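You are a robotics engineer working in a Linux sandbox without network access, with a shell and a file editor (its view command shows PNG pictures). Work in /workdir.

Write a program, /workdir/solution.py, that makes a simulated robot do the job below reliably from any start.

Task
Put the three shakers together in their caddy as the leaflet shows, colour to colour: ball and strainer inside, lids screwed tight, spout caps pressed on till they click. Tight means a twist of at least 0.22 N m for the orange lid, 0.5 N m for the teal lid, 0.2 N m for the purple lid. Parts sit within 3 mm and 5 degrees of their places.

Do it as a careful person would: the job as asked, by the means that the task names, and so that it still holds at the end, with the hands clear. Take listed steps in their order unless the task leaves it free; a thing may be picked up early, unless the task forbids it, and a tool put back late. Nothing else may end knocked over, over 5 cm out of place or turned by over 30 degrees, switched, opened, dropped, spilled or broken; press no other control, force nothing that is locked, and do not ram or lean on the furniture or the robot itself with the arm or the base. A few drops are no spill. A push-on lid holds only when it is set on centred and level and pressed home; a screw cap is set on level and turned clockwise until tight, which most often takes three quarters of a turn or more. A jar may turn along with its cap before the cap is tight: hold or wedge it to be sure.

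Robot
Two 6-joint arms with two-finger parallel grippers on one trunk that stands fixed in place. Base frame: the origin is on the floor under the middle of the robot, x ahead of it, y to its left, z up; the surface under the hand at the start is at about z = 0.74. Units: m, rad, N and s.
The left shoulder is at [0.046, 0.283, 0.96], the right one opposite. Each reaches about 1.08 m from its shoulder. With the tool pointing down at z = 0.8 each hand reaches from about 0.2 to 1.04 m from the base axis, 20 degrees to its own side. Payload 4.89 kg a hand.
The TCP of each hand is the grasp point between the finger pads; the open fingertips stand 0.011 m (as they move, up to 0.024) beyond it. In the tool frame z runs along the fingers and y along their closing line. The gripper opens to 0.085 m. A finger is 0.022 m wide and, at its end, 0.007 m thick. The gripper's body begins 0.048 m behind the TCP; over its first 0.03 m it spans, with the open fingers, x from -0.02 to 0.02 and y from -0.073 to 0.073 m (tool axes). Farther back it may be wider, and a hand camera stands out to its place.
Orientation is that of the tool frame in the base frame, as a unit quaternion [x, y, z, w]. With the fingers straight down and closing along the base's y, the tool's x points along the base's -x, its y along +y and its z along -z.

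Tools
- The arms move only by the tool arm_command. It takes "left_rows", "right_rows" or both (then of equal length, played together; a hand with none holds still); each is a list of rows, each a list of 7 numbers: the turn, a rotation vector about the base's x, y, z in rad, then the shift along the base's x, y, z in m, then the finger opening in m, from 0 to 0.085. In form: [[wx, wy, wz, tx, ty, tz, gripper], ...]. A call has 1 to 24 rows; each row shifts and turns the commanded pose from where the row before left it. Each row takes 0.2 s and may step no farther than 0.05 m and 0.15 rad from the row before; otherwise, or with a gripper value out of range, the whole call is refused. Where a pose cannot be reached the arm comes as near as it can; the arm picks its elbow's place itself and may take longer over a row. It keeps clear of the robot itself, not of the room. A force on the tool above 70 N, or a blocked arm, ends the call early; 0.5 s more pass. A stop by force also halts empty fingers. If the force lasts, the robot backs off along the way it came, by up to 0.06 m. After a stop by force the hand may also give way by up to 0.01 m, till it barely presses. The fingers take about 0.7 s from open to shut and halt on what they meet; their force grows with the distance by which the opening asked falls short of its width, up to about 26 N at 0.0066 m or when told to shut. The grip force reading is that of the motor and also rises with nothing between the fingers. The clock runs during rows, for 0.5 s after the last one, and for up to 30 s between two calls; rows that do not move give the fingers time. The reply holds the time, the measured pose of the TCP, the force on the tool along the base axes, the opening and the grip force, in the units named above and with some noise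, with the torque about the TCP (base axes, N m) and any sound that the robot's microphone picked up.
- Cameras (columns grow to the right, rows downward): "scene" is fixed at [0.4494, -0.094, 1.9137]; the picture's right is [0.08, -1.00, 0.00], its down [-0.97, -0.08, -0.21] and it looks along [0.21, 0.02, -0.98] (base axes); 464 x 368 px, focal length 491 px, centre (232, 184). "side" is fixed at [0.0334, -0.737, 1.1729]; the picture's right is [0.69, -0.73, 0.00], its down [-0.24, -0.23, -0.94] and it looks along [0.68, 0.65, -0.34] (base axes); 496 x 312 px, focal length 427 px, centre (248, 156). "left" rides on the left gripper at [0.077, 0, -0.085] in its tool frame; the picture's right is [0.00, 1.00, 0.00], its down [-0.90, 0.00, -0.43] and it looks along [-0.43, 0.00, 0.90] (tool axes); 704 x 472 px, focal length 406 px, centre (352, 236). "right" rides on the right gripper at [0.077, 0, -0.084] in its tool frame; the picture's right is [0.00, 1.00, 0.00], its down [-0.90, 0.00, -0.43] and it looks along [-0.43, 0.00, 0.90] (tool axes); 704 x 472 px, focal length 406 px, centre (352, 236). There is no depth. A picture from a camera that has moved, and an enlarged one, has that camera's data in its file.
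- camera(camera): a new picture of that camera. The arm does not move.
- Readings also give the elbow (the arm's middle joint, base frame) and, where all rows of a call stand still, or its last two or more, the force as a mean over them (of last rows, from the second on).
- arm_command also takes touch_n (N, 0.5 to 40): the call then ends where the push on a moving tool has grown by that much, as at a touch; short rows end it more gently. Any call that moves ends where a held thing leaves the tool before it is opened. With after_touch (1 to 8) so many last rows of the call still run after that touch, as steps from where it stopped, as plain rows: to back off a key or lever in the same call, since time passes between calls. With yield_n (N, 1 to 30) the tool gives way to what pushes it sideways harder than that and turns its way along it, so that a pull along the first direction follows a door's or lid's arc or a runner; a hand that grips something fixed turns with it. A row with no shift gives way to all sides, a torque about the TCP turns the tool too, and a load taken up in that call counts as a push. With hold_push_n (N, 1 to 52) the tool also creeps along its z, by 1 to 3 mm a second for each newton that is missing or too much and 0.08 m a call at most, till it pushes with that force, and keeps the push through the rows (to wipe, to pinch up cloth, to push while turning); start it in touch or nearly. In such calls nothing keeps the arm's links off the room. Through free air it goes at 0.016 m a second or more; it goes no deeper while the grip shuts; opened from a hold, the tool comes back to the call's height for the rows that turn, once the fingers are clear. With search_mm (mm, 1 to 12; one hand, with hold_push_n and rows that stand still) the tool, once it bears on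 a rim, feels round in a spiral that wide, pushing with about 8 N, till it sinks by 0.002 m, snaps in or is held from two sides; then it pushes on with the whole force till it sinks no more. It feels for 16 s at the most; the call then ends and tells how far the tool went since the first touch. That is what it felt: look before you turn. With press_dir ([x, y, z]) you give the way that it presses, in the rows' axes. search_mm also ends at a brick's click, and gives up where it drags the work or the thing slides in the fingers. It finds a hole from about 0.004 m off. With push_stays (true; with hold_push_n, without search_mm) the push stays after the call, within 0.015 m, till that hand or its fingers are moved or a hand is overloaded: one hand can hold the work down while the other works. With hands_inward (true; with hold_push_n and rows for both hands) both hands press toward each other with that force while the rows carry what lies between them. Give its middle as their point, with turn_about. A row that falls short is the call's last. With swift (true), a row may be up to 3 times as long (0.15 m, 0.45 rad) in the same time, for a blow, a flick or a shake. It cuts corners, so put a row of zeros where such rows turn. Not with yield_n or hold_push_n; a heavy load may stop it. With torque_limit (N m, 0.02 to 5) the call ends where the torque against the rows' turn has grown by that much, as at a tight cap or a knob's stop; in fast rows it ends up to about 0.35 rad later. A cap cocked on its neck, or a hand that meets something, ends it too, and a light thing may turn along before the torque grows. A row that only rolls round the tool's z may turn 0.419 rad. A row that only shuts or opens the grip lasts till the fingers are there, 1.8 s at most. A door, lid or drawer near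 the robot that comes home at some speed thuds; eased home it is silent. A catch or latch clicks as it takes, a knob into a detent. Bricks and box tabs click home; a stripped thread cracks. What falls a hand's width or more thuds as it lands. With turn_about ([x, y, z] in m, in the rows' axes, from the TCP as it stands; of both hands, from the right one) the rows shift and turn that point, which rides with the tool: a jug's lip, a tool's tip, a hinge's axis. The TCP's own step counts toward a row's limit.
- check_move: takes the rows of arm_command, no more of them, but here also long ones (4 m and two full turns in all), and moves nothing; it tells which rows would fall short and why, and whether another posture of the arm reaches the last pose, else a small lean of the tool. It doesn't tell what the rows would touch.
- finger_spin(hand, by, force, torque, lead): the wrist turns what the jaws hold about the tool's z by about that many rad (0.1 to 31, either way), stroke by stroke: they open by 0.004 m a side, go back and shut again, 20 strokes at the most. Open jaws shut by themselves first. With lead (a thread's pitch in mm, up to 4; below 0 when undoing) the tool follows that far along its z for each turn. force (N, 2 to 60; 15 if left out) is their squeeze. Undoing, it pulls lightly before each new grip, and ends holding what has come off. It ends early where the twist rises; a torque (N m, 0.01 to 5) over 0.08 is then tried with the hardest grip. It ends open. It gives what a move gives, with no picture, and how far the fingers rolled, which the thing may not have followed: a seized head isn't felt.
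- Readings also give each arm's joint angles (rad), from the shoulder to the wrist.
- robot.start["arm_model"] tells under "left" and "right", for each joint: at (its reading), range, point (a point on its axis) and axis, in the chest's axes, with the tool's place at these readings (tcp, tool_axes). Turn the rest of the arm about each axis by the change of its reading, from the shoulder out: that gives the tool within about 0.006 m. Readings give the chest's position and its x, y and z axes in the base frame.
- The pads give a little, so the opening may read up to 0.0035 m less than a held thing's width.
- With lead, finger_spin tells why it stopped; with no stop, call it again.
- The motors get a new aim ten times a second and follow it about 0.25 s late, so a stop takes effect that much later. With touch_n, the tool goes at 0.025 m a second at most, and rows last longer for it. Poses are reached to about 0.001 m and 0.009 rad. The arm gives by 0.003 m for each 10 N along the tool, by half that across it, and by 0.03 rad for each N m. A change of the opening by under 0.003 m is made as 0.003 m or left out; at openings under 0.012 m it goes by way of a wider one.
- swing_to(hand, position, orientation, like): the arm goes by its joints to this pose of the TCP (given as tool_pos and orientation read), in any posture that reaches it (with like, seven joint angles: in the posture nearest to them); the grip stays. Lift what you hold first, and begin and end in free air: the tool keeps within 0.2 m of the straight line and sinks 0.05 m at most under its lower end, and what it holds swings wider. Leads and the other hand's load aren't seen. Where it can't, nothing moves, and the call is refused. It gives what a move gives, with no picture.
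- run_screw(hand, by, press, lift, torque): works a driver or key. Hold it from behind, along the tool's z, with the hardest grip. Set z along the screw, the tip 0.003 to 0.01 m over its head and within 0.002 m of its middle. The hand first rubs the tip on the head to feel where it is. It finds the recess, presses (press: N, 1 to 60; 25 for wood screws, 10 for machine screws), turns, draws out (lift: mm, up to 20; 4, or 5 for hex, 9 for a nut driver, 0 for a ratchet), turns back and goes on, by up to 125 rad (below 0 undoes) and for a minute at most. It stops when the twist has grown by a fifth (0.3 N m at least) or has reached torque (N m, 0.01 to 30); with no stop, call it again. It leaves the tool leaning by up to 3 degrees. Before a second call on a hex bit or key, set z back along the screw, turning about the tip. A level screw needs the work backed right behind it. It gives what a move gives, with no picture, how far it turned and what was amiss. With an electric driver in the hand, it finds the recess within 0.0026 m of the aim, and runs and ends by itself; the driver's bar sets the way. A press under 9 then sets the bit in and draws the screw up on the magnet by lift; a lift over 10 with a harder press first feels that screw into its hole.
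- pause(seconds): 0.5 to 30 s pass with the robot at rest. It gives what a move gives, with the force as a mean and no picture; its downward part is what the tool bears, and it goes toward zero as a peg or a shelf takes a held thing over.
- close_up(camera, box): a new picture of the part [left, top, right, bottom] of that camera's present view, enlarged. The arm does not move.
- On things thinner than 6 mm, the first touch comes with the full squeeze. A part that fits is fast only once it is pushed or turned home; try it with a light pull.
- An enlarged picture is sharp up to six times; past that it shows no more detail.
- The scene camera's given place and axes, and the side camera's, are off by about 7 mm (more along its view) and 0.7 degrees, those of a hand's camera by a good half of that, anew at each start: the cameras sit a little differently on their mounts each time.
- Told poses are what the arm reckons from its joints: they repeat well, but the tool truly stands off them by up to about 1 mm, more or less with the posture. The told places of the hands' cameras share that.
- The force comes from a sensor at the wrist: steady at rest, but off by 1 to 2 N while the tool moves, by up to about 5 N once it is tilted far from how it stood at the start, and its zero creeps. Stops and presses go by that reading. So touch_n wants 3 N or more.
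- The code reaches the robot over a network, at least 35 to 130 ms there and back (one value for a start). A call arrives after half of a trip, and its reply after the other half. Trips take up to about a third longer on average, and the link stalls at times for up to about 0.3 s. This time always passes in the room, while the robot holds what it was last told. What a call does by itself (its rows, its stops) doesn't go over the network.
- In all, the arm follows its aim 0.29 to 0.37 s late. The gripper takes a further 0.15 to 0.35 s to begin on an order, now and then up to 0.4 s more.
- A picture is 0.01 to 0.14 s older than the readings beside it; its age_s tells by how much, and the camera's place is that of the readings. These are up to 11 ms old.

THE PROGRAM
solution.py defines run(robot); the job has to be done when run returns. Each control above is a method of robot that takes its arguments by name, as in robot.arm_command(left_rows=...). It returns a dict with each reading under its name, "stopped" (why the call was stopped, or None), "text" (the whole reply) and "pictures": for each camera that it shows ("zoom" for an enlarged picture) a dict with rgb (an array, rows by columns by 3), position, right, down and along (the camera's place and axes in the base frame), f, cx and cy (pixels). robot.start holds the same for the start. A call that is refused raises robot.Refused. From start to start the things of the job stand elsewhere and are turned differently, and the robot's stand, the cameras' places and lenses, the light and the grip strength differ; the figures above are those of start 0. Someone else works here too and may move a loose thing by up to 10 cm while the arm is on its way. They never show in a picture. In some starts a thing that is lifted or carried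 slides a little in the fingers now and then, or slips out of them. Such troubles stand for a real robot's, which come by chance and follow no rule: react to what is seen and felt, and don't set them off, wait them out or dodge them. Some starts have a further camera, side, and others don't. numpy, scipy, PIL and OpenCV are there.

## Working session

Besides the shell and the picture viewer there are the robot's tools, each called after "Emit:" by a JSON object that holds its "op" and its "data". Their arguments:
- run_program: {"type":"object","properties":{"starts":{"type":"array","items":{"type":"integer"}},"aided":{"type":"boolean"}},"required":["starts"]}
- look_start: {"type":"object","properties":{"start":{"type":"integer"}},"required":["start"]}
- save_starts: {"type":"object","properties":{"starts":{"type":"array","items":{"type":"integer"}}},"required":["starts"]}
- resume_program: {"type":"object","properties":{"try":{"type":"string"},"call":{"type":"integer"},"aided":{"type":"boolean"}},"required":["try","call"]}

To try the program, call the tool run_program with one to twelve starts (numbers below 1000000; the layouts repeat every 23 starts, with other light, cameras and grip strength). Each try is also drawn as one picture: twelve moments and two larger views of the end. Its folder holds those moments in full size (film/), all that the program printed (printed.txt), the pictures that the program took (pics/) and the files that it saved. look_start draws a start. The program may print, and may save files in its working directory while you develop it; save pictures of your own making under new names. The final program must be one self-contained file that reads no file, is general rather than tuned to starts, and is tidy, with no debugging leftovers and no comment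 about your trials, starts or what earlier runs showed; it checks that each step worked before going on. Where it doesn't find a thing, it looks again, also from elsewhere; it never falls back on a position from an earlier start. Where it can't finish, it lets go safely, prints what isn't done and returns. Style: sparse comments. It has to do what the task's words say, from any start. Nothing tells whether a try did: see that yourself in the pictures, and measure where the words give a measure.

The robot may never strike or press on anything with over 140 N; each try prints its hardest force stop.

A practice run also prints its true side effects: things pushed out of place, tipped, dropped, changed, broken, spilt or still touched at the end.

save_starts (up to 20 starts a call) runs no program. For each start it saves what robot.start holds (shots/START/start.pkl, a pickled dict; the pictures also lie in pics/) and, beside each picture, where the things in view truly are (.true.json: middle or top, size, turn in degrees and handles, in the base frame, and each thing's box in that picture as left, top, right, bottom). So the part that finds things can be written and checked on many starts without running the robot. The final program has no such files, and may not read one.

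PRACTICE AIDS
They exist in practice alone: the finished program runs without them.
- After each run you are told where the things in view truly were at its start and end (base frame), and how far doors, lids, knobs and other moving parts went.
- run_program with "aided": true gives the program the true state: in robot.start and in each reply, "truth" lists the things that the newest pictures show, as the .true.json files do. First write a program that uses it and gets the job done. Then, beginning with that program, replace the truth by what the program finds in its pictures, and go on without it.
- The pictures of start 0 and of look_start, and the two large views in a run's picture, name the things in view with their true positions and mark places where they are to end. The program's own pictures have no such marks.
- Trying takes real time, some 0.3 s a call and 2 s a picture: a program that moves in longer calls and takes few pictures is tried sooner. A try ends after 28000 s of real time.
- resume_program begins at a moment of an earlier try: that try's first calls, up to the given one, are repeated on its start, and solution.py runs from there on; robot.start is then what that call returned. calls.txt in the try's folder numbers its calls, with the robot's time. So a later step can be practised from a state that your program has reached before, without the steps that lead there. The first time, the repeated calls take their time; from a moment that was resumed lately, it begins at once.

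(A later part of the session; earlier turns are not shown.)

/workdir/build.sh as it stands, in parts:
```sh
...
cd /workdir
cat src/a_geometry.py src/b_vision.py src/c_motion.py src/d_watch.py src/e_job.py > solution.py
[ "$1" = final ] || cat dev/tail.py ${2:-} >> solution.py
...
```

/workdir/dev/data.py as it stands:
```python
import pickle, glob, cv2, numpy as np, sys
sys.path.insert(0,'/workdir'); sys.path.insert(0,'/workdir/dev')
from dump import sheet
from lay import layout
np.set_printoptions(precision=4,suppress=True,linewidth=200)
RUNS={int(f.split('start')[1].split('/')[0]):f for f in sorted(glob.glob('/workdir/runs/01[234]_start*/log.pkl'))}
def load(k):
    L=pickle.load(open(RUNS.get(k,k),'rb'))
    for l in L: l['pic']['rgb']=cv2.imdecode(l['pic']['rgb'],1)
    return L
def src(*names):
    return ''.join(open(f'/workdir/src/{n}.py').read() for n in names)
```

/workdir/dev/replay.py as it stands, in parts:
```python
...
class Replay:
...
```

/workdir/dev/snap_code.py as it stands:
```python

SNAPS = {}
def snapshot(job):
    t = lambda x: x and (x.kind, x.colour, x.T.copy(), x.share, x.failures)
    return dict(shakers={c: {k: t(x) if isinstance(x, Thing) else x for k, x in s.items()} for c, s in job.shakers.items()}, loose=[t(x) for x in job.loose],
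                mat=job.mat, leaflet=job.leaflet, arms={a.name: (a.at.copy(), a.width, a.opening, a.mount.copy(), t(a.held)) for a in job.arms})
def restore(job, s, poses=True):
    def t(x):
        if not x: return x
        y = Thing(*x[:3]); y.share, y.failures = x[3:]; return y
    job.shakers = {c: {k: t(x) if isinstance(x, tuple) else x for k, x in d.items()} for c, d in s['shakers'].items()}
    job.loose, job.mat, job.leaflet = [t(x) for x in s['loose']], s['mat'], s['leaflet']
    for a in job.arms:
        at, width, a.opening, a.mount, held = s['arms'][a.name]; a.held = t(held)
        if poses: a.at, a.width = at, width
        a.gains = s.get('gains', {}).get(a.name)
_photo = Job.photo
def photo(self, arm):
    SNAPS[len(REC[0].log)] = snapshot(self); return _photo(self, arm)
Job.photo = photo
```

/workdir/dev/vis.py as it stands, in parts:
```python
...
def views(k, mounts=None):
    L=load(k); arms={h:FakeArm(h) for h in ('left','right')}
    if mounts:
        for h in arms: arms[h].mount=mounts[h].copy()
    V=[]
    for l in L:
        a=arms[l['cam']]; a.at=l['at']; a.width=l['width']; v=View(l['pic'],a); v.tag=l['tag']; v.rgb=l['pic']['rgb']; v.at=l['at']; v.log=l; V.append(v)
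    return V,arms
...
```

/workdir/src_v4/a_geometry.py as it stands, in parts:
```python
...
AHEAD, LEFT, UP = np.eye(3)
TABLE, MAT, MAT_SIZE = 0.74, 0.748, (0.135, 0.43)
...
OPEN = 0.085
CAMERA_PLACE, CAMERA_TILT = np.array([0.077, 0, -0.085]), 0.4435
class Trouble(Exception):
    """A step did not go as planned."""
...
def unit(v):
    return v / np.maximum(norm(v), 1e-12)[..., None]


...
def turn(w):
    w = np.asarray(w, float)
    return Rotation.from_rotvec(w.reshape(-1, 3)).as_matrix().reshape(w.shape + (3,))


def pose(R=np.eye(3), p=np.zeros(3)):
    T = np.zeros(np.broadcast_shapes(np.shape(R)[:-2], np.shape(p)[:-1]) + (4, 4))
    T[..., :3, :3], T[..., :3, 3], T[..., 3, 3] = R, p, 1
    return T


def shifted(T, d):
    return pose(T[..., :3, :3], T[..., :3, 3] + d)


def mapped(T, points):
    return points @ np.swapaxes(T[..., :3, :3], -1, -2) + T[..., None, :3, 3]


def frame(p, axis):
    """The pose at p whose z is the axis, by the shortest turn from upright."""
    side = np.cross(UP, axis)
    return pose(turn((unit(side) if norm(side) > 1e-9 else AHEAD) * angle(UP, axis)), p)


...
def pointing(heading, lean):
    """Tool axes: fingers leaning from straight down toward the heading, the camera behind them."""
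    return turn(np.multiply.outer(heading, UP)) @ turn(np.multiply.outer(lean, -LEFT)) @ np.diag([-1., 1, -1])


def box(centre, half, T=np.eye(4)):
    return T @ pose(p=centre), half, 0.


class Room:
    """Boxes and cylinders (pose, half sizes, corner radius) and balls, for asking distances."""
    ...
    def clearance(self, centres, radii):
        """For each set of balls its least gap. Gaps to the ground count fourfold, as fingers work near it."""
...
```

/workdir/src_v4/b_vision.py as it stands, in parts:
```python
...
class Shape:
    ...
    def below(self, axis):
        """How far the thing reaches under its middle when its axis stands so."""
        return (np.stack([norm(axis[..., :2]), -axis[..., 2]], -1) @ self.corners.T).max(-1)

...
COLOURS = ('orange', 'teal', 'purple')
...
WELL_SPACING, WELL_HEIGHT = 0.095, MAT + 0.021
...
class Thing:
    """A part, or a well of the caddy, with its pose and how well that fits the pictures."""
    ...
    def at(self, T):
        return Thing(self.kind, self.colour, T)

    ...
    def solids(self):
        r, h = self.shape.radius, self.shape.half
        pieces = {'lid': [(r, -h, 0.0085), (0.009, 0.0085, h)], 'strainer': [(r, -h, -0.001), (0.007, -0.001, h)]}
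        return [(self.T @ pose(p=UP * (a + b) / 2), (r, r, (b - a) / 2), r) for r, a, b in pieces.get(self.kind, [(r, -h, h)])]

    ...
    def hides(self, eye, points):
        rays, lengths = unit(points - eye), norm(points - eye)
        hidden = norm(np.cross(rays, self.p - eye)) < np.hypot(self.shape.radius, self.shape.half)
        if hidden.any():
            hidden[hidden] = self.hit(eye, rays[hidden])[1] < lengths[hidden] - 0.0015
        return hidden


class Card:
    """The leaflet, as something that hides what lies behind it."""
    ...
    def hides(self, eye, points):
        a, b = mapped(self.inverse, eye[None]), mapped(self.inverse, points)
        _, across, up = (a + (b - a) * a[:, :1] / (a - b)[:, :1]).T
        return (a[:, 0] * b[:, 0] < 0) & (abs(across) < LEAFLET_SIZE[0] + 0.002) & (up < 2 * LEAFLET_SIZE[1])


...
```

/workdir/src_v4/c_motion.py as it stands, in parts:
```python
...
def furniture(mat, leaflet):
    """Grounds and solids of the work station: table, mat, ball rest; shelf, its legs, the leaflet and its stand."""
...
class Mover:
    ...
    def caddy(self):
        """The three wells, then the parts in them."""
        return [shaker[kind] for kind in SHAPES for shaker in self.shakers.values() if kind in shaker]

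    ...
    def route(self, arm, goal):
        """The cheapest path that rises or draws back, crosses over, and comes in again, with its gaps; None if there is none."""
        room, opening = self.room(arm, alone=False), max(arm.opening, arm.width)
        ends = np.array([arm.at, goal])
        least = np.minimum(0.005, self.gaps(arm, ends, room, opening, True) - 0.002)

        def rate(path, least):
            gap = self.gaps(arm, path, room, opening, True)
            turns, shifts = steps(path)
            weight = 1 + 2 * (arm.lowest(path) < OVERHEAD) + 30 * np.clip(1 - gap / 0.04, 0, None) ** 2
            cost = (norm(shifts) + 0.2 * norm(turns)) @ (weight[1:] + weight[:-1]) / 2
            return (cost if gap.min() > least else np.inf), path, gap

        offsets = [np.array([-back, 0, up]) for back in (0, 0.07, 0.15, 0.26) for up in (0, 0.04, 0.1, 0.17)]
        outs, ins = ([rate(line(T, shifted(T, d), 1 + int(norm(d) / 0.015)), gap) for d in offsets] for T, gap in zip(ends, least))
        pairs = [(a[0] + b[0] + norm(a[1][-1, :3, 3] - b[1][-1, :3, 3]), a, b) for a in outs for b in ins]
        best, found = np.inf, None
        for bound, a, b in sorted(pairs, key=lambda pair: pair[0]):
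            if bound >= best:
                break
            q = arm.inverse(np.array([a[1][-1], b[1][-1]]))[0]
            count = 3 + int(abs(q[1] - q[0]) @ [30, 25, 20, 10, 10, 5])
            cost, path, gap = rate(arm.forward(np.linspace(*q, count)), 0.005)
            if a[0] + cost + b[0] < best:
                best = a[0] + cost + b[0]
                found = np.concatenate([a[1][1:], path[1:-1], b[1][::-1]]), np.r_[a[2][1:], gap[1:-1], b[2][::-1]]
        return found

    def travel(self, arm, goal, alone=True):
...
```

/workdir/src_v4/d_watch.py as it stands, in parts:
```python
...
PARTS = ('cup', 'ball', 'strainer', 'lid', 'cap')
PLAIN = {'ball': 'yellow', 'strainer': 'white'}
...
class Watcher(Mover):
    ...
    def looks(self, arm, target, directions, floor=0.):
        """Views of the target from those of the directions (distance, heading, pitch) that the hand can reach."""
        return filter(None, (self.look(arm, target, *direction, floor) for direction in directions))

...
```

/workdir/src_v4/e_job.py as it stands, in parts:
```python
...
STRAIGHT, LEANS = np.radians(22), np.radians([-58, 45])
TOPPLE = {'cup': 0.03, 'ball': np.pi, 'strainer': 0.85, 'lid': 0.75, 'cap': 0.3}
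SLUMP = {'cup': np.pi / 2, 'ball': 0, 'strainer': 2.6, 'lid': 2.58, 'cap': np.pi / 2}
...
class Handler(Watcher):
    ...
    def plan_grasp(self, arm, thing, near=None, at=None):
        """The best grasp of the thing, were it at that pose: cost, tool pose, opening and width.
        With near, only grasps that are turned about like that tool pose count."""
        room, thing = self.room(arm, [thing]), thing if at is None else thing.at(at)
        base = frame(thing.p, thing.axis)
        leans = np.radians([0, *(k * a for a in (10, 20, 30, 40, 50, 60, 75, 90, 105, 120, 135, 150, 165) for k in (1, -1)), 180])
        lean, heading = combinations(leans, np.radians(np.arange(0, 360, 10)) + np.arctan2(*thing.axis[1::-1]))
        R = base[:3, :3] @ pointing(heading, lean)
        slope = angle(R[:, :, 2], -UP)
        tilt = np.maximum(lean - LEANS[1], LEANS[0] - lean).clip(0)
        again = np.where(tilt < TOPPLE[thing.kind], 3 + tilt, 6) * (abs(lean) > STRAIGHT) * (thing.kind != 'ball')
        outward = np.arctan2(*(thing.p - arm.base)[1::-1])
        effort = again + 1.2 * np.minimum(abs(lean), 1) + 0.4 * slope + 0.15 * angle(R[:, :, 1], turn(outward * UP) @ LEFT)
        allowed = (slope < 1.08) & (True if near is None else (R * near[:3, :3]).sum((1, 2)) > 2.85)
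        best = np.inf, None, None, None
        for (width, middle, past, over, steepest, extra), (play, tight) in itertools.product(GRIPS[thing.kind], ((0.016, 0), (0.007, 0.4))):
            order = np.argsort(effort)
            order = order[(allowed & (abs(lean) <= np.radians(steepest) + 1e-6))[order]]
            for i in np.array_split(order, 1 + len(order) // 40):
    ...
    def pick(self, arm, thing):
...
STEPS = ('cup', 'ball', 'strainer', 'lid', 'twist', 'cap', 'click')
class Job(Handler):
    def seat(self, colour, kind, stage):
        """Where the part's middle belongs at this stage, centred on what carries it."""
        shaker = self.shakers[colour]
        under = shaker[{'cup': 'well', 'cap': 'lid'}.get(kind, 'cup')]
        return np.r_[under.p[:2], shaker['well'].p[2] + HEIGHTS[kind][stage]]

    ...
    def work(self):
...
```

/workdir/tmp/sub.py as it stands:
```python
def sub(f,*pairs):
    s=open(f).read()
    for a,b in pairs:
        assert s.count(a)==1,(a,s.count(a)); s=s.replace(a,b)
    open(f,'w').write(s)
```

```bash
cd /workdir && grep -h " mat T" runs/02[45]*/trace.txt | sed 's/z\[0. 0. 1.\]//g' | cut -c14-125 | head -24; cat > tmp/stress.py <<'EOF'
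import sys, io, contextlib; sys.path.insert(0,'/workdir/dev')
from state import *
R0=Replay('025_start1033')
def P(T): return None if T is None else f'T{T[:3,3].round(3)} z{T[:3,2].round(2)} y{T[:3,1].round(2)}'
class Sim(Job):
    log=None
    def note(s,*a): s.log.append(' '.join(map(str,a)))
    def command(s,arm,rows,**k):
        for r in np.asarray(rows): arm.at=pose(turn(r[:3])@arm.at[:3,:3],arm.at[:3,3]+r[3:6])
        return {'stopped':None}
    def follow(s,arm,path,speed,**k): arm.at=np.reshape(path,(-1,4,4))[-1].copy(); return {'stopped':None}
    def check(s,*a): pass
    def feel(s,arm,goal,*a):
        who=sys._getframe(1).f_code.co_name
        arm.at=shifted(goal,{'set_down':0.012,'lower':0.004,'nudge':0.006,'click':0.006}.get(who,0)*UP); return who in('set_down','lower','nudge','click')
    def grip(s,arm,o):
        f=sys._getframe(1); arm.opening=o; arm.width=f.f_locals['width'] if f.f_code.co_name=='pick' and o==0 else 0.053 if o==0 and f.f_code.co_name=='hold_cup' else o
    def photo(s,arm): return arm.at[:3,3]+arm.at[:3,:3]@CAMERA_PLACE,
    def notice(s,v): pass
    def search(s): pass
    def refine(s,*a): return True
    def track(s,*a): return True
    def press(s,*a): s.clicked=True
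    def examine(s,arm,v):
        t=arm.held.at(arm.at@arm.held.T)
        if t.kind=='ball': t.T=frame(t.p,-arm.at[:3,2]); arm.held.T=np.linalg.inv(arm.at)@t.T
        return t
    def study(s,arm,thing):
        d=0.21+thing.shape.half; views=[]
        s.note('study',arm.name,thing,(thing.p-s.caddy[1].p*[1,1,0]).round(3),round(np.degrees(thing.tilt)))
        for v in s.looks(arm,thing.p,[(d,*w) for w in ((45, 40), (-45, 40), (0, 20), (100, 40), (-100, 40), (0, 55))]):
            views.append(v)
            if Card(s.leaflet).hides(v[0],thing.p[None])[0]: s.note('  view hidden by card')
            if len(views)==2: return views
        raise Trouble(f'too few views of {thing}')
    def nudge(s,arm,thing):
        p=thing.p.copy(); super().nudge(arm,thing); s.note('  nudge',(thing.p-p).round(3))
    def confirm(s,arm,colour,kind):
        ways = [(0.27, 0, 3)] if kind == 'ball' else [(0.21, heading, 70 if kind in ('lid', 'cap') else 40) for heading in (0, 40, -40)]
        if next(s.looks(arm,s.seat(colour,kind,2),ways),None) is None: return False
        s.shakers[colour][kind]=Thing(kind,PLAIN.get(kind,colour),pose(p=s.seat(colour,kind,1))); return True
    def centre(s,arm,colour,v):
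        return pose(pointing(np.arctan2(-arm.at[0, 1], arm.at[1, 1]), 0.), s.shakers[colour]['lid'].p + 0.004 * UP)
    def run_down(s,arm,colour):
        lid=s.shakers[colour]['lid']; s.grip(arm,0.071); s.travel(arm, pose(pointing(0., 0.), lid.p + 0.06 * UP)); lid.T=pose(p=s.seat(colour,'lid',2)); arm.at=s.centre(arm,colour,0)
    def twist(s,*a): return 0.9
    def set_down(s,arm):
        super().set_down(arm); t=s.loose[-1]; settle(s,t); s.note('  set down',t,(t.p-s.caddy[1].p*[1,1,0]).round(3),round(np.degrees(t.tilt)))
    def attempt(s,action,*a):
        try: return action(*a)
        except Trouble as e:
            s.note('  !!!',e)
            if action!=s.recover: s.attempt(s.recover)
def settle(job,t):
    tilt=0 if t.tilt<TOPPLE[t.kind]+1e-6 else SLUMP[t.kind] if t.tilt>1.8 or t.kind!='lid' else np.pi/2
    axis=UP*np.cos(tilt)+unit(t.axis*[1,1,0])*np.sin(tilt)
    x,y,_=mapped(np.linalg.inv(job.mat),t.p[None])[0]
    r=t.shape.radius*(0.8 if tilt==0 and t.kind!='ball' else 0)
    t.T=frame(t.p*[1,1,0]+UP*(t.shape.below(axis)+(MAT if abs(x)<MAT_SIZE[0]+r and abs(y)<MAT_SIZE[1]+r else TABLE)),axis)
def layout(seed):
    g=np.random.default_rng(seed); job=Sim(R0); job.log=[]
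    c=np.array([g.choice([0.545,0.595,0.645,0.695,0.745],p=[.05,.35,.3,.2,.1]),g.choice([-0.17,-0.12,-0.07,-0.02,0.03,0.08],p=[.19,.19,.19,.19,.19,.05]),0])
    job.mat=pose(p=c+[0.015,0,0]); job.leaflet=shifted(job.mat,[0.162,0.005,0])
    job.shakers={k:{'well':Thing('well',k,pose(p=c+[0,WELL_SPACING*(1-i),WELL_HEIGHT]))} for i,k in enumerate(COLOURS)}
    for kind in PARTS:
        for k in COLOURS:
            while 1:
                side=1 if kind in('cup','strainer') else -1
                p=np.array([g.uniform(-0.27,0.31),side*g.uniform(-0.1,0.53),0])
                u=g.random()
                if u<0.08: p[:2]=g.uniform(0.15,0.31),side*g.uniform(0.22,0.28)
                elif u<0.16 and job.loose: p[:2]=(job.loose[g.integers(len(job.loose))].p-c)[:2]+g.normal(0,0.04,2)
                if not(-0.27<p[0]<0.31 and abs(p[1])<0.54 and 0.33<p[0]+c[0]<0.96): continue
                tilt=SLUMP[kind] if g.random()<{'cup':.2,'strainer':.06,'cap':.06,'lid':.03,'ball':0}[kind] else 0
                t=Thing(kind,PLAIN.get(kind,k),frame(c+p,turn(g.uniform(0,6.3)*UP)@[np.sin(tilt),0,np.cos(tilt)])); settle(job,t)
                gr,so=furniture(job.mat,job.leaflet)
                room=Room(gr[:1],so+[s for x in job.things for s in x.solids()]+[gr[2],box(-0.018 * UP, (0.042, 0.14, 0.003), job.caddy[1].T)],(np.zeros((1,3)),0)); room.grounds=0
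                pts=mapped(t.T,t.shape.cloud); pts[:,2]=np.maximum(pts[:,2],0.7505)
                if room.clearance(pts[None],np.zeros(len(pts)))[0]>0.003: break
            job.loose.append(t)
    for a in job.arms: a.at=a.rest; a.width=OPEN
    return job,c
if __name__=='__main__':
    for seed in eval(sys.argv[1]):
        job,c=layout(seed); t0=time.time(); job.work()
        for a in job.arms: job.attempt(job.park,a)
        undone={k:[x for x in STEPS if x not in s][:1] for k,s in job.shakers.items() if 'click' not in s}
        bad=[l for l in job.log if '!!!' in l]
        print(seed,c[:2],'FAIL' if undone else 'ok',undone or '',f'{time.time()-t0:.0f}s','setdowns',sum('set down' in l for l in job.log),'hidden',sum('hidden' in l for l in job.log),{b[6:]:bad.count(b) for b in bad} or '',flush=True)
        open(f'/workdir/tmp/stress/{seed}.txt','w').write('\n'.join(job.log)+'\n')
EOF
mkdir -p tmp/stress; export OMP_NUM_THREADS=1 OPENBLAS_NUM_THREADS=1; (timeout 500 python tmp/stress.py 'range(0,100,2)' > tmp/s0.txt 2>&1 &  timeout 500 python tmp/stress.py 'range(1,100,2)' > tmp/s1.txt 2>&1; wait); cat tmp/s0.txt tmp/s1.txt | cut -c1-260
```

```text
 mat T[ 0.5974 -0.1528  0.    ]  y[0.03 1.   0.  ] leaflet T[ 0.7768 -0.1783  0.    ]  y[0.02 1.   0.  ] mounts 
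 mat T[ 0.6615 -0.0704  0.    ]  y[-0.  1.  0.] leaflet T[ 0.8202 -0.0808  0.    ]  y[-0.07  1.    0.  ] mounts 
 mat T[ 0.6104 -0.0706  0.    ]  y[0. 1. 0.] leaflet T[ 0.7725 -0.0587  0.    ]  y[0.02 1.   0.  ] mounts [ 0.00
 mat T[0.7109 0.0284 0.    ]  y[0. 1. 0.] leaflet T[0.867  0.0444 0.    ]  y[0.01 1.   0.  ] mounts [ 0.0027 -0.
 mat T[ 0.6531 -0.1214  0.    ]  y[-0.01  1.    0.  ] leaflet T[ 0.8185 -0.1045  0.    ]  y[0.09 1.   0.  ] moun
 mat T[0.6106 0.0304 0.    ]  y[0. 1. 0.] leaflet T[0.7506 0.0304 0.    ]  y[0. 1. 0.] mounts [-0.0032 -0.0001 -
 mat T[ 0.6612 -0.0696  0.    ]  y[-0.  1.  0.] leaflet T[ 0.7992 -0.0701  0.    ]  y[-0.  1.  0.] mounts [ 0.00
 mat T[ 0.6103 -0.1203  0.    ]  y[0. 1. 0.] leaflet T[ 0.762  -0.1253  0.    ]  y[0.07 1.   0.  ] mounts [ 0.00
 mat T[ 0.6112 -0.0696  0.    ]  y[0. 1. 0.] leaflet T[ 0.7864 -0.0936  0.    ]  y[-0.06  1.    0.  ] mounts [-0
 mat T[ 0.7095 -0.1204  0.    ]  y[0. 1. 0.] leaflet T[ 0.8692 -0.1344  0.    ]  y[0.02 1.   0.  ] mounts [-0.00
 mat T[ 0.6109 -0.171   0.    ]  y[0. 1. 0.] leaflet T[ 0.7847 -0.18    0.    ]  y[0.03 1.   0.  ] mounts [ 0.00
 mat T[ 0.6598 -0.12    0.    ]  y[0. 1. 0.] leaflet T[ 0.8218 -0.113   0.    ]  y[0. 1. 0.] mounts [ 0.0023  0.
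 mat T[ 0.7624 -0.0203  0.    ]  y[-0.01  1.    0.  ] leaflet T[ 0.9345 -0.0261  0.    ]  y[-0.01  1.    0.  ] m
 mat T[0.66   0.0299 0.    ]  y[0. 1. 0.] leaflet T[0.8277 0.0478 0.    ]  y[0.1  0.99 0.  ] mounts [-0.0024 -0.
 mat T[ 0.6112 -0.0206  0.    ]  y[0. 1. 0.] leaflet T[ 0.7668 -0.0266  0.    ]  y[0.07 1.   0.  ] mounts [ 0.00
 mat T[ 0.5946 -0.1258  0.    ]  y[0. 1. 0.] leaflet T[ 0.7799 -0.1458  0.    ]  y[-0.06  1.    0.  ] mounts [-0
 mat T[ 0.611  -0.1699  0.    ]  y[0. 1. 0.] leaflet T[ 0.785  -0.1449  0.    ]  y[0.01 1.   0.  ] mounts [-0.00
 mat T[ 0.71   -0.0204  0.    ]  y[0. 1. 0.] leaflet T[ 0.8794 -0.0264  0.    ]  y[0.11 0.99 0.  ] mounts [ 0.00
 mat T[ 0.6098 -0.1712  0.    ]  y[0. 1. 0.] leaflet T[ 0.7689 -0.1417  0.    ]  y[0.04 1.   0.  ] mounts [ 0.00
 mat T[ 0.6601 -0.0207  0.    ]  y[0. 1. 0.] leaflet T[ 0.8173 -0.0382  0.    ]  y[0.05 1.   0.  ] mounts [ 0.00
 mat T[ 0.6611 -0.1212  0.    ]  y[0. 1. 0.] leaflet T[ 0.8096 -0.1612  0.    ]  y[-0.01  1.    0.  ] mounts [ 0
 mat T[ 0.6591 -0.0214  0.    ]  y[0. 1. 0.] leaflet T[0.8325 0.0046 0.    ]  y[0.05 1.   0.  ] mounts [-0.0013 
 mat T[ 0.6599 -0.1202  0.    ]  y[0. 1. 0.] leaflet T[ 0.8219 -0.1132  0.    ]  y[0. 1. 0.] mounts [ 0.0024  0.
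 mat T[ 0.6103 -0.1197  0.    ]  y[-0.  1.  0.] leaflet T[ 0.7713 -0.1043  0.    ]  y[0.07 1.   0.  ] mounts [ 0
0 [ 0.645 -0.12 ] FAIL {'purple': ['lid']} 154s setdowns 16 hidden 0 
2 [ 0.595 -0.12 ] ok  42s setdowns 0 hidden 0 
4 [ 0.745 -0.07 ] ok  45s setdowns 1 hidden 0 
6 [ 0.645 -0.12 ] ok  40s setdowns 1 hidden 0 
8 [0.595 0.08 ] ok  32s setdowns 0 hidden 0 
10 [ 0.745 -0.12 ] ok  43s setdowns 0 hidden 0 
12 [0.595 0.03 ] ok  52s setdowns 2 hidden 0 
14 [ 0.695 -0.12 ] ok  46s setdowns 1 hidden 0 
16 [ 0.645 -0.07 ] ok  44s setdowns 2 hidden 0 {'there is no free path for the right arm': 2}
1 [0.645 0.08 ] ok  49s setdowns 0 hidden 0 
3 [ 0.595 -0.12 ] ok  37s setdowns 0 hidden 0 
5 [0.695 0.03 ] ok  47s setdowns 2 hidden 0 
7 [0.645 0.03 ] ok  45s setdowns 0 hidden 0 
9 [ 0.695 -0.12 ] ok  41s setdowns 1 hidden 0 
11 [ 0.595 -0.07 ] ok  45s setdowns 3 hidden 0 {'there is no free path for the left arm': 2}
13 [0.695 0.03 ] ok  36s setdowns 1 hidden 0 
15 [0.645 0.03 ] ok  58s setdowns 2 hidden 0 {'there is no free path for the left arm': 1}
17 [ 0.695 -0.17 ] ok  58s setdowns 3 hidden 0 
19 [0.645 0.03 ] ok  43s setdowns 0 hidden 0 
```

```bash
cd /workdir && grep -A40 "purple lid" tmp/stress/0.txt | head -24; for s in 16 11 15; do echo == $s; grep -B2 -A4 '!!!' tmp/stress/$s.txt; done; export OMP_NUM_THREADS=1 OPENBLAS_NUM_THREADS=1; nohup python tmp/stress.py 'range(20,70)' > tmp/s1.txt 2>&1 &
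```

```text
study right purple lid [ 0.153 -0.484  0.763] 148
  set down purple lid [-0.195 -0.21   0.763] 148
study right purple lid [-0.195 -0.21   0.763] 148
  set down purple lid [-0.195 -0.21   0.763] 148
study right purple lid [-0.195 -0.21   0.763] 148
  set down purple lid [-0.195 -0.21   0.763] 148
study right purple lid [-0.195 -0.21   0.763] 148
  set down purple lid [-0.195 -0.21   0.763] 148
study right purple lid [-0.195 -0.21   0.763] 148
  set down purple lid [-0.195 -0.21   0.763] 148
study right purple lid [-0.195 -0.21   0.763] 148
  set down purple lid [-0.195 -0.21   0.763] 148
study right purple lid [-0.195 -0.21   0.763] 148
  set down purple lid [-0.195 -0.21   0.763] 148
study right purple lid [-0.195 -0.21   0.763] 148
  set down purple lid [-0.195 -0.21   0.763] 148
study right purple lid [-0.195 -0.21   0.763] 148
  set down purple lid [-0.195 -0.21   0.763] 148
study right purple lid [-0.195 -0.21   0.763] 148
  set down purple lid [-0.195 -0.21   0.763] 148
study right purple lid [-0.195 -0.21   0.763] 148
  set down purple lid [-0.195 -0.21   0.763] 148
study right purple lid [-0.195 -0.21   0.763] 148
  set down purple lid [-0.195 -0.21   0.763] 148
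== 16
study right teal lid [ 0.117 -0.04   0.77 ] 0
study right orange lid [ 0.279 -0.239  0.762] 0
  !!! there is no free path for the right arm
  !!! there is no free path for the right arm
  set down orange lid [-0.195 -0.21   0.762] 0
study right orange lid [-0.195 -0.21   0.762] 0
study right purple cap [ 0.056 -0.175  0.757] 0
study right orange cap [-0.037 -0.2    0.757] 0
== 11
study right white strainer [-0.238 -0.079  0.751] 0
study left white strainer [0.279 0.231 0.751] 0
  !!! there is no free path for the left arm
  !!! there is no free path for the left arm
  set down white strainer [0.075 0.21  0.759] 0
study left white strainer [0.075 0.21  0.759] 0
study left white strainer [-0.086 -0.044  0.761] 149
  set down white strainer [-0.195  0.     0.753] 149
== 15
study left teal cup [-0.07   0.188  0.803] 0
study left purple cup [0.292 0.243 0.795] 0
  !!! there is no free path for the left arm
  set down purple cup [-0.195  0.21   0.795] 0
study left purple cup [-0.195  0.21   0.795] 0
study right orange cup [-0.07  -0.072  0.775] 90
  set down orange cup [-0.195  0.105  0.795] 0
```

```bash
cd /workdir && cat > tmp/t14.py <<'EOF'
import sys; sys.path.insert(0,'/workdir/tmp')
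from stress import *
kind=sys.argv[1]; tilt=np.radians(float(sys.argv[2]))
for head in (0,90,180,270):
    job,c=layout(2); job.loose=[]; arm=job.right
    t=Thing(kind,PLAIN.get(kind,'teal'),frame(c+[-0.195,-0.21,0],turn(np.radians(head)*UP)@[np.sin(tilt),0,np.cos(tilt)])); settle(job,t); job.loose=[t]
    print('heading',head)
    for k in range(4):
        t=job.loose[0]; opts=[(job.plan_grasp(a,t),a) for a in job.arms]; (cost,T,o,w),arm=min(opts,key=lambda x:x[0][0])
        job.pick(arm,t); h=arm.held; lean=np.degrees(np.arctan2(-h.axis[0],-h.axis[2]))
        print('  tilt',round(np.degrees(t.tilt)),'cost',round(cost,2),P(T),'lean',round(lean))
        if abs(lean)<25: break
        job.set_down(arm)
EOF
export OMP_NUM_THREADS=1 OPENBLAS_NUM_THREADS=1; python tmp/t14.py lid 148;  python tmp/t14.py strainer 149; python tmp/t14.py cap 90; grep -h "pick.*lid.*tilt 1[0-9][0-9]\|pick.*lid.*tilt [6-9][0-9]\." runs/0[12]*/trace.txt | head
```

```text
heading 0
  tilt 148 cost 7.32 T[ 0.395 -0.329  0.783] z[-0.21 -0.12 -0.97] y[-0.15  0.98 -0.09] lean 135
  tilt 148 cost 7.35 T[ 0.543 -0.486  0.791] z[-0.02  0.03 -1.  ] y[0.87 0.5  0.  ] lean -150
  tilt 148 cost 7.24 T[ 0.546 -0.328  0.791] z[-0.04 -0.01 -1.  ] y[-0.34  0.94 -0.  ] lean -150
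  tilt 148 cost 7.24 T[ 0.546 -0.328  0.791] z[-0.04 -0.01 -1.  ] y[-0.34  0.94 -0.  ] lean -150
heading 90
  tilt 148 cost 7.28 T[ 0.4   -0.337  0.783] z[ 0.    0.04 -1.  ] y[ 1. -0.  0.] lean -150
  tilt 148 cost 7.23 T[ 0.403 -0.336  0.783] z[-0.02  0.03 -1.  ] y[0.87 0.5  0.  ] lean -150
  tilt 148 cost 7.23 T[ 0.403 -0.336  0.783] z[-0.02  0.03 -1.  ] y[0.87 0.5  0.  ] lean -150
  tilt 148 cost 7.23 T[ 0.403 -0.336  0.783] z[-0.02  0.03 -1.  ] y[0.87 0.5  0.  ] lean -150
heading 180
  tilt 148 cost 7.25 T[ 0.407 -0.33   0.783] z[-0.04  0.   -1.  ] y[0. 1. 0.] lean -150
  tilt 148 cost 7.23 T[ 0.406 -0.328  0.783] z[-0.04 -0.01 -1.  ] y[-0.34  0.94 -0.  ] lean -150
  tilt 148 cost 7.23 T[ 0.406 -0.328  0.783] z[-0.04 -0.01 -1.  ] y[-0.34  0.94 -0.  ] lean -150
  tilt 148 cost 7.23 T[ 0.406 -0.328  0.783] z[-0.04 -0.01 -1.  ] y[-0.34  0.94 -0.  ] lean -150
heading 270
  tilt 148 cost 7.28 T[ 0.4   -0.323  0.783] z[-0.   -0.04 -1.  ] y[ 1. -0.  0.] lean 150
  tilt 148 cost 7.23 T[ 0.397 -0.324  0.783] z[ 0.02 -0.03 -1.  ] y[ 0.87  0.5  -0.  ] lean 150
  tilt 148 cost 7.23 T[ 0.397 -0.324  0.783] z[ 0.02 -0.03 -1.  ] y[ 0.87  0.5  -0.  ] lean 150
  tilt 148 cost 7.23 T[ 0.397 -0.324  0.783] z[ 0.02 -0.03 -1.  ] y[ 0.87  0.5  -0.  ] lean 150
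heading 0
  tilt 149 cost 6.39 T[ 0.407 -0.328  0.766] z[-0.68 -0.17 -0.71] y[ 0.15 -0.98  0.09] lean -105
  tilt 0 cost 0.01 T[ 0.4   -0.33   0.777] z[ 0.  0. -1.] y[0.94 0.34 0.  ] lean 0
heading 90
  tilt 149 cost 5.99 T[ 0.4   -0.323  0.766] z[-0.   -0.69 -0.72] y[ 1. -0.  0.] lean -105
  tilt 0 cost 0.01 T[ 0.4   -0.33   0.777] z[ 0.  0. -1.] y[0.94 0.34 0.  ] lean 0
heading 180
  tilt 149 cost 6.6 T[ 0.394 -0.322  0.77 ] z[ 0.58 -0.48 -0.65] y[ 0.43  0.87 -0.26] lean -105
  tilt 0 cost 0.01 T[ 0.4   -0.33   0.777] z[ 0.  0. -1.] y[0.94 0.34 0.  ] lean 0
heading 270
  tilt 149 cost 6.13 T[ 0.4   -0.337  0.766] z[ 0.    0.69 -0.72] y[-1.  0.  0.] lean -105
  tilt 0 cost 0.01 T[ 0.4   -0.33   0.777] z[ 0.  0. -1.] y[0.94 0.34 0.  ] lean 0
heading 0
  tilt 90 cost 4.43 T[ 0.42  -0.33   0.767] z[-0.77  0.   -0.64] y[0. 1. 0.] lean 40
  tilt 0 cost 0.05 T[ 0.4   -0.33   0.768] z[ 0.  0. -1.] y[0.94 0.34 0.  ] lean 0
heading 90
  tilt 90 cost 4.5 T[ 0.4   -0.309  0.764] z[-0.   -0.87 -0.5 ] y[-1.  0.  0.] lean 30
  tilt 0 cost 0.05 T[ 0.4   -0.33   0.768] z[ 0.  0. -1.] y[0.94 0.34 0.  ] lean 0
heading 180
  tilt 90 cost 4.91 T[ 0.389 -0.33   0.77 ] z[ 0.26  0.   -0.97] y[0. 1. 0.] lean -75
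  tilt 0 cost 0.05 T[ 0.4   -0.33   0.768] z[ 0.  0. -1.] y[0.94 0.34 0.  ] lean 0
heading 270
  tilt 90 cost 4.58 T[ 0.4   -0.351  0.764] z[ 0.    0.87 -0.5 ] y[ 1. -0.  0.] lean 30
  tilt 0 cost 0.05 T[ 0.4   -0.33   0.768] z[ 0.  0. -1.] y[0.94 0.34 0.  ] lean 0
```

```bash
cd /workdir && cat > tmp/e1.py <<'EOF'
import sys; sys.path.insert(0,'/workdir/tmp')
from sub import sub
sub('src/e_job.py',
("'strainer': 0.85, 'lid': 0.75,", "'strainer': 0.85, 'lid': 0.85,"),
("again = np.where(tilt < TOPPLE[thing.kind], 3 + tilt, 6) * (abs(lean) > STRAIGHT)", "again = (tilt + np.where(tilt < TOPPLE[thing.kind], 3, 5.5)) * (abs(lean) > STRAIGHT)"))
sub('src/c_motion.py',
("""for up in (0, 0.04, 0.1, 0.17)]
""", """for up in (0, 0.04, 0.1, 0.17)]
        offsets += [np.array([-back, aside, 0.1]) for back in (0, 0.1) for aside in (0.08, -0.08)]
"""))
EOF
python tmp/e1.py; export OMP_NUM_THREADS=1 OPENBLAS_NUM_THREADS=1; python tmp/t14.py lid 148; python tmp/t14.py lid 90; python tmp/t14.py cup 90; python tmp/t14.py cap 180;  python tmp/t14.py cup 180; python tmp/stress.py '[11,15,16]'; cat tmp/s1.txt
```

```text
heading 0
  tilt 148 cost 5.41 T[ 0.406 -0.328  0.772] z[-0.83 -0.17 -0.52] y[-0.15  0.98 -0.09] lean 90
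  tilt 0 cost 0.01 T[ 0.4   -0.33   0.766] z[ 0.  0. -1.] y[0.94 0.34 0.  ] lean 0
heading 90
  tilt 148 cost 5.37 T[ 0.398 -0.33   0.78 ] z[ 0.17 -0.67 -0.73] y[0.98 0.15 0.09] lean -105
  tilt 0 cost 0.01 T[ 0.4   -0.33   0.766] z[ 0.  0. -1.] y[0.94 0.34 0.  ] lean 0
heading 180
  tilt 148 cost 5.47 T[ 0.401 -0.325  0.779] z[ 0.57 -0.48 -0.66] y[ 0.42  0.87 -0.27] lean -105
  tilt 0 cost 0.01 T[ 0.4   -0.33   0.766] z[ 0.  0. -1.] y[0.94 0.34 0.  ] lean 0
heading 270
  tilt 148 cost 5.53 T[ 0.4  -0.33  0.78] z[ 0.    0.68 -0.73] y[-1.  0.  0.] lean -105
  tilt 0 cost 0.01 T[ 0.4   -0.33   0.766] z[ 0.  0. -1.] y[0.94 0.34 0.  ] lean 0
heading 0
  tilt 90 cost 4.09 T[ 0.406 -0.33   0.775] z[-0.87  0.   -0.5 ] y[0. 1. 0.] lean 30
  tilt 0 cost 0.01 T[ 0.4   -0.33   0.766] z[ 0.  0. -1.] y[0.94 0.34 0.  ] lean 0
heading 90
  tilt 90 cost 4.24 T[ 0.4   -0.324  0.775] z[-0.   -0.87 -0.5 ] y[-1.  0.  0.] lean 30
  tilt 0 cost 0.01 T[ 0.4   -0.33   0.766] z[ 0.  0. -1.] y[0.94 0.34 0.  ] lean 0
heading 180
  tilt 90 cost 4.77 T[ 0.4  -0.33  0.78] z[ 0.26  0.   -0.97] y[0. 1. 0.] lean -75
  tilt 0 cost 0.01 T[ 0.4   -0.33   0.766] z[ 0.  0. -1.] y[0.94 0.34 0.  ] lean 0
heading 270
  tilt 90 cost 4.32 T[ 0.4   -0.336  0.775] z[ 0.    0.87 -0.5 ] y[ 1. -0.  0.] lean 30
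  tilt 0 cost 0.01 T[ 0.4   -0.33   0.766] z[ 0.  0. -1.] y[0.94 0.34 0.  ] lean 0
heading 0
  tilt 90 cost 4.09 T[ 0.446 -0.33   0.771] z[-0.87  0.   -0.5 ] y[0. 1. 0.] lean 30
  tilt 0 cost 0.01 T[ 0.4   -0.33   0.838] z[ 0.  0. -1.] y[0.94 0.34 0.  ] lean 0
heading 90
  tilt 90 cost 4.24 T[ 0.4   -0.284  0.771] z[-0.   -0.87 -0.5 ] y[-1.  0.  0.] lean 30
  tilt 0 cost 0.01 T[ 0.4   -0.33   0.838] z[ 0.  0. -1.] y[0.94 0.34 0.  ] lean 0
heading 180
  tilt 90 cost 7.43 T[ 0.366 -0.33   0.775] z[ 0.  0. -1.] y[0. 1. 0.] lean -90
  tilt 90 cost 4.2 T[ 0.377 -0.29   0.772] z[ 0.38 -0.66 -0.64] y[0.87 0.5  0.  ] lean -40
  tilt 0 cost 0.01 T[ 0.4   -0.33   0.838] z[ 0.  0. -1.] y[0.94 0.34 0.  ] lean 0
heading 270
  tilt 90 cost 4.32 T[ 0.4   -0.376  0.771] z[ 0.    0.87 -0.5 ] y[ 1. -0.  0.] lean 30
  tilt 0 cost 0.01 T[ 0.4   -0.33   0.838] z[ 0.  0. -1.] y[0.94 0.34 0.  ] lean 0
heading 0
heading 0
11 [ 0.595 -0.07 ] ok  60s setdowns 3 hidden 0 
15 [0.645 0.03 ] ok  76s setdowns 2 hidden 0 {'there is no free path for the left arm': 1}
16 [ 0.645 -0.07 ] ok  53s setdowns 1 hidden 0 
20 [ 0.595 -0.07 ] ok  61s setdowns 3 hidden 0 {'there is no free path for the left arm': 2}
21 [ 0.695 -0.02 ] FAIL {'teal': ['lid']} 159s setdowns 17 hidden 0 
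22 [ 0.595 -0.12 ] ok  32s setdowns 1 hidden 0 
23 [ 0.645 -0.02 ] ok  39s setdowns 0 hidden 0 
24 [ 0.595 -0.07 ] ok  39s setdowns 0 hidden 0 
25 [ 0.595 -0.17 ] ok  52s setdowns 0 hidden 0 Traceback (most recent call last):
  File "/workdir/tmp/t14.py", line 10, in <module>
    job.pick(arm,t); h=arm.held; lean=np.degrees(np.arctan2(-h.axis[0],-h.axis[2]))
    ~~~~~~~~^^^^^^^
  File "<string>", line 1141, in pick
state.Trouble: there is no room to grasp the teal cap
Traceback (most recent call last):
  File "/workdir/tmp/t14.py", line 10, in <module>
    job.pick(arm,t); h=arm.held; lean=np.degrees(np.arctan2(-h.axis[0],-h.axis[2]))
    ~~~~~~~~^^^^^^^
  File "<string>", line 1141, in pick
state.Trouble: there is no room to grasp the teal cup
```

```bash
cd /workdir && python - <<'EOF'
import sys; sys.path.insert(0,'/workdir/tmp')
from sub import sub
sub('tmp/stress.py',("    axis=UP*np.cos(tilt)","    if t.kind in('cap','cup') and t.tilt>2.8: tilt=np.pi\n    axis=UP*np.cos(tilt)"),
("tilt=SLUMP[kind] if g.random()","tilt=(np.pi if kind=='cap' and g.random()<.4 else SLUMP[kind]) if g.random()"))
EOF
export OMP_NUM_THREADS=1 OPENBLAS_NUM_THREADS=1; python tmp/t14.py cap 180 | head -9;  python tmp/t14.py cup 180 | head -9; grep -B2 -A4 '!!!' tmp/stress/15.txt; pkill -f stress.py; cat tmp/s1.txt
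```

```text
heading 0
  tilt 180 cost 8.37 T[ 0.396 -0.318  0.768] z[ 0.24 -0.66 -0.71] y[ 0.94  0.34 -0.  ] lean -135
  tilt 90 cost 4.72 T[ 0.329 -0.221  0.77 ] z[ 0.24 -0.09 -0.97] y[0.34 0.94 0.  ] lean -75
  tilt 0 cost 0.05 T[ 0.34  -0.225  0.768] z[ 0.  0. -1.] y[0.94 0.34 0.  ] lean 0
heading 90
  tilt 180 cost 8.37 T[ 0.396 -0.318  0.768] z[ 0.24 -0.66 -0.71] y[ 0.94  0.34 -0.  ] lean -135
  tilt 90 cost 4.72 T[ 0.329 -0.221  0.77 ] z[ 0.24 -0.09 -0.97] y[0.34 0.94 0.  ] lean -75
  tilt 0 cost 0.05 T[ 0.34  -0.225  0.768] z[ 0.  0. -1.] y[0.94 0.34 0.  ] lean 0
heading 180
heading 0
  tilt 180 cost 8.21 T[ 0.398 -0.323  0.838] z[ 0.3  -0.81 -0.5 ] y[ 0.94  0.34 -0.  ] lean -120
  tilt 90 cost 4.2 T[ 0.317 -0.185  0.772] z[ 0.38 -0.66 -0.64] y[ 0.87  0.5  -0.  ] lean -40
  tilt 0 cost 0.01 T[ 0.34  -0.225  0.838] z[ 0.  0. -1.] y[0.94 0.34 0.  ] lean 0
heading 90
  tilt 180 cost 8.21 T[ 0.398 -0.323  0.838] z[ 0.3  -0.81 -0.5 ] y[ 0.94  0.34 -0.  ] lean -120
  tilt 90 cost 4.2 T[ 0.317 -0.185  0.772] z[ 0.38 -0.66 -0.64] y[ 0.87  0.5  -0.  ] lean -40
  tilt 0 cost 0.01 T[ 0.34  -0.225  0.838] z[ 0.  0. -1.] y[0.94 0.34 0.  ] lean 0
heading 180
study left teal cup [-0.07   0.188  0.803] 0
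study left purple cup [0.292 0.243 0.795] 0
  !!! there is no free path for the left arm
  set down purple cup [-0.195  0.21   0.795] 0
study left purple cup [-0.195  0.21   0.795] 0
study right orange cup [-0.07  -0.072  0.775] 90
  set down orange cup [-0.195  0.105  0.795] 0
20 [ 0.595 -0.07 ] ok  61s setdowns 3 hidden 0 {'there is no free path for the left arm': 2}
21 [ 0.695 -0.02 ] FAIL {'teal': ['lid']} 159s setdowns 17 hidden 0 
22 [ 0.595 -0.12 ] ok  32s setdowns 1 hidden 0 
23 [ 0.645 -0.02 ] ok  39s setdowns 0 hidden 0 
24 [ 0.595 -0.07 ] ok  39s setdowns 0 hidden 0 
25 [ 0.595 -0.17 ] ok  52s setdowns 0 hidden 0 
26 [ 0.645 -0.12 ] ok  52s setdowns 1 hidden 0 {'there is no free path for the left arm': 1}
```

```bash
cd /workdir && python - <<'EOF'
import sys; sys.path.insert(0,'/workdir/tmp')
from sub import sub
sub('tmp/stress.py',("job.leaflet=shifted(job.mat,[0.162,0.005,0])","job.leaflet=job.mat@pose(turn(g.uniform(-.1,.1)*UP),[g.uniform(.14,.185),g.uniform(-.04,.04),0])"))
EOF
export OMP_NUM_THREADS=1 OPENBLAS_NUM_THREADS=1; (python tmp/stress.py 'range(100,200,2)' > tmp/s0.txt 2>&1 & python tmp/stress.py 'range(101,200,2)' > tmp/s1.txt 2>&1; wait); cat tmp/s0.txt tmp/s1.txt | grep -c ok;  cat tmp/s0.txt tmp/s1.txt | grep -v "hidden 0 $" | cut -c1-260
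```

```text
Still running in the background as job /tmp/bash_jobs.1000/549b07ad6783 (pid 8770).
```

```bash
cd /workdir && sleep 570; cat tmp/s0.txt tmp/s1.txt | grep -c ok;  cat tmp/s0.txt tmp/s1.txt | grep -v "hidden 0 $" | cut -c1-260
```

```text
54
104 [ 0.695 -0.02 ] ok  64s setdowns 1 hidden 0 {'there is no free path for the left arm': 1}
124 [0.695 0.03 ] FAIL {'purple': ['ball']} 310s setdowns 1 hidden 0 {'there is no room to grasp the yellow ball': 16}
132 [0.595 0.03 ] ok  50s setdowns 1 hidden 0 {'there is no free path for the left arm': 1}
140 [ 0.645 -0.02 ] ok  69s setdowns 3 hidden 0 {'there is no free path for the left arm': 1}
103 [ 0.595 -0.12 ] ok  73s setdowns 2 hidden 0 {'there is no room to grasp the purple cup': 1, 'there is no free path for the left arm': 1}
111 [ 0.595 -0.17 ] ok  63s setdowns 3 hidden 0 {'there is no free path for the left arm': 1}
121 [ 0.645 -0.12 ] ok  59s setdowns 1 hidden 0 {'there is no free path for the left arm': 1}
139 [ 0.645 -0.02 ] ok  48s setdowns 1 hidden 0 {'there is no free path for the right arm': 2}
145 [ 0.645 -0.12 ] ok  54s setdowns 1 hidden 0 {'there is no free path for the left arm': 1}
149 [ 0.595 -0.12 ] ok  87s setdowns 5 hidden 0 {'there is no room to grasp the yellow ball': 1}
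```

```bash
cd /workdir && grep -A8 -m3 "yellow ball" tmp/stress/124.txt | head -20; for s in 104 132 140 111 121 139 145; do echo == $s; grep -B1 -A2 '!!!' tmp/stress/$s.txt; done; cat > tmp/t15.py <<'EOF'
import sys; sys.path.insert(0,'/workdir/tmp')
from stress import *
job,c=layout(int(sys.argv[1])); print(P(job.leaflet), c)
for t in job.loose: print(t,(t.p-c).round(3),round(np.degrees(t.tilt)),mapped(np.linalg.inv(job.leaflet),t.p[None])[0].round(3))
EOF
python tmp/t15.py 124
```

```text
study right yellow ball [ 0.136 -0.422  0.763] 0
study right yellow ball [ 0.076 -0.526  0.755] 0
study right yellow ball [-0.01  -0.436  0.755] 0
  nudge [0. 0. 0.]
  !!! there is no room to grasp the yellow ball
study right yellow ball [-0.01  -0.436  0.755] 0
  nudge [0. 0. 0.]
  !!! there is no room to grasp the yellow ball
study right yellow ball [-0.01  -0.436  0.755] 0
  nudge [0. 0. 0.]
  !!! there is no room to grasp the yellow ball
== 104
study left purple cup [0.234 0.382 0.795] 0
  !!! there is no free path for the left arm
  set down purple cup [-0.195  0.21   0.795] 0
study left purple cup [-0.195  0.21   0.795] 0
== 132
study left white strainer [0.26  0.265 0.751] 0
  !!! there is no free path for the left arm
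  set down white strainer [0.075 0.21  0.759] 0
study left white strainer [0.075 0.21  0.759] 0
== 140
study left teal cup [0.274 0.25  0.795] 0
  !!! there is no free path for the left arm
  set down teal cup [-0.195  0.21   0.795] 0
study left teal cup [-0.195  0.21   0.795] 0
== 111
study left teal cup [0.287 0.251 0.795] 0
  !!! there is no free path for the left arm
  set down teal cup [-0.195  0.105  0.795] 0
study left teal cup [-0.195  0.105  0.795] 0
== 121
study left white strainer [0.308 0.252 0.751] 0
  !!! there is no free path for the left arm
  set down white strainer [0.075 0.28  0.759] 0
study left white strainer [0.075 0.28  0.759] 0
== 139
study right purple cap [ 0.296 -0.246  0.749] 0
  !!! there is no free path for the right arm
  !!! there is no free path for the right arm
  set down purple cap [-0.055 -0.28   0.757] 0
study right purple cap [-0.055 -0.28   0.757] 0
== 145
study left white strainer [0.3   0.262 0.751] 0
  !!! there is no free path for the left arm
  set down white strainer [0.075 0.28  0.759] 0
study left white strainer [0.075 0.28  0.759] 0
T[0.884 0.042 0.   ] z[0. 0. 1.] y[-0.09  1.    0.  ] [0.695 0.03  0.   ]
orange cup [-0.121  0.351  0.803] 0 [-0.276  0.366  0.803]
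teal cup [-0.24  -0.062  0.795] 0 [-0.434 -0.034  0.795]
purple cup [-0.11   0.089  0.775] 90 [-0.29   0.105  0.775]
yellow ball [ 0.076 -0.526  0.755] 0 [-0.162 -0.526  0.755]
yellow ball [-0.01  -0.436  0.755] 0 [-0.24  -0.428  0.755]
yellow ball [ 0.136 -0.422  0.763] 0 [-0.093 -0.428  0.763]
white strainer [-0.165  0.308  0.751] 0 [-0.324  0.328  0.751]
white strainer [0.182 0.266 0.751] 0 [0.017 0.254 0.751]
white strainer [0.16  0.341 0.759] 0 [0.002 0.329 0.759]
orange lid [-0.177  0.06   0.762] 0 [-0.36   0.081  0.763]
teal lid [-0.007 -0.431  0.77 ] 0 [-0.237 -0.424  0.771]
purple lid [-0.092 -0.215  0.77 ] 0 [-0.3   -0.2    0.771]
orange cap [-0.069 -0.161  0.757] 0 [-0.273 -0.149  0.757]
teal cap [ 0.176 -0.163  0.749] 0 [-0.029 -0.174  0.749]
purple cap [ 0.235 -0.264  0.753] 90 [ 0.02  -0.279  0.753]
```

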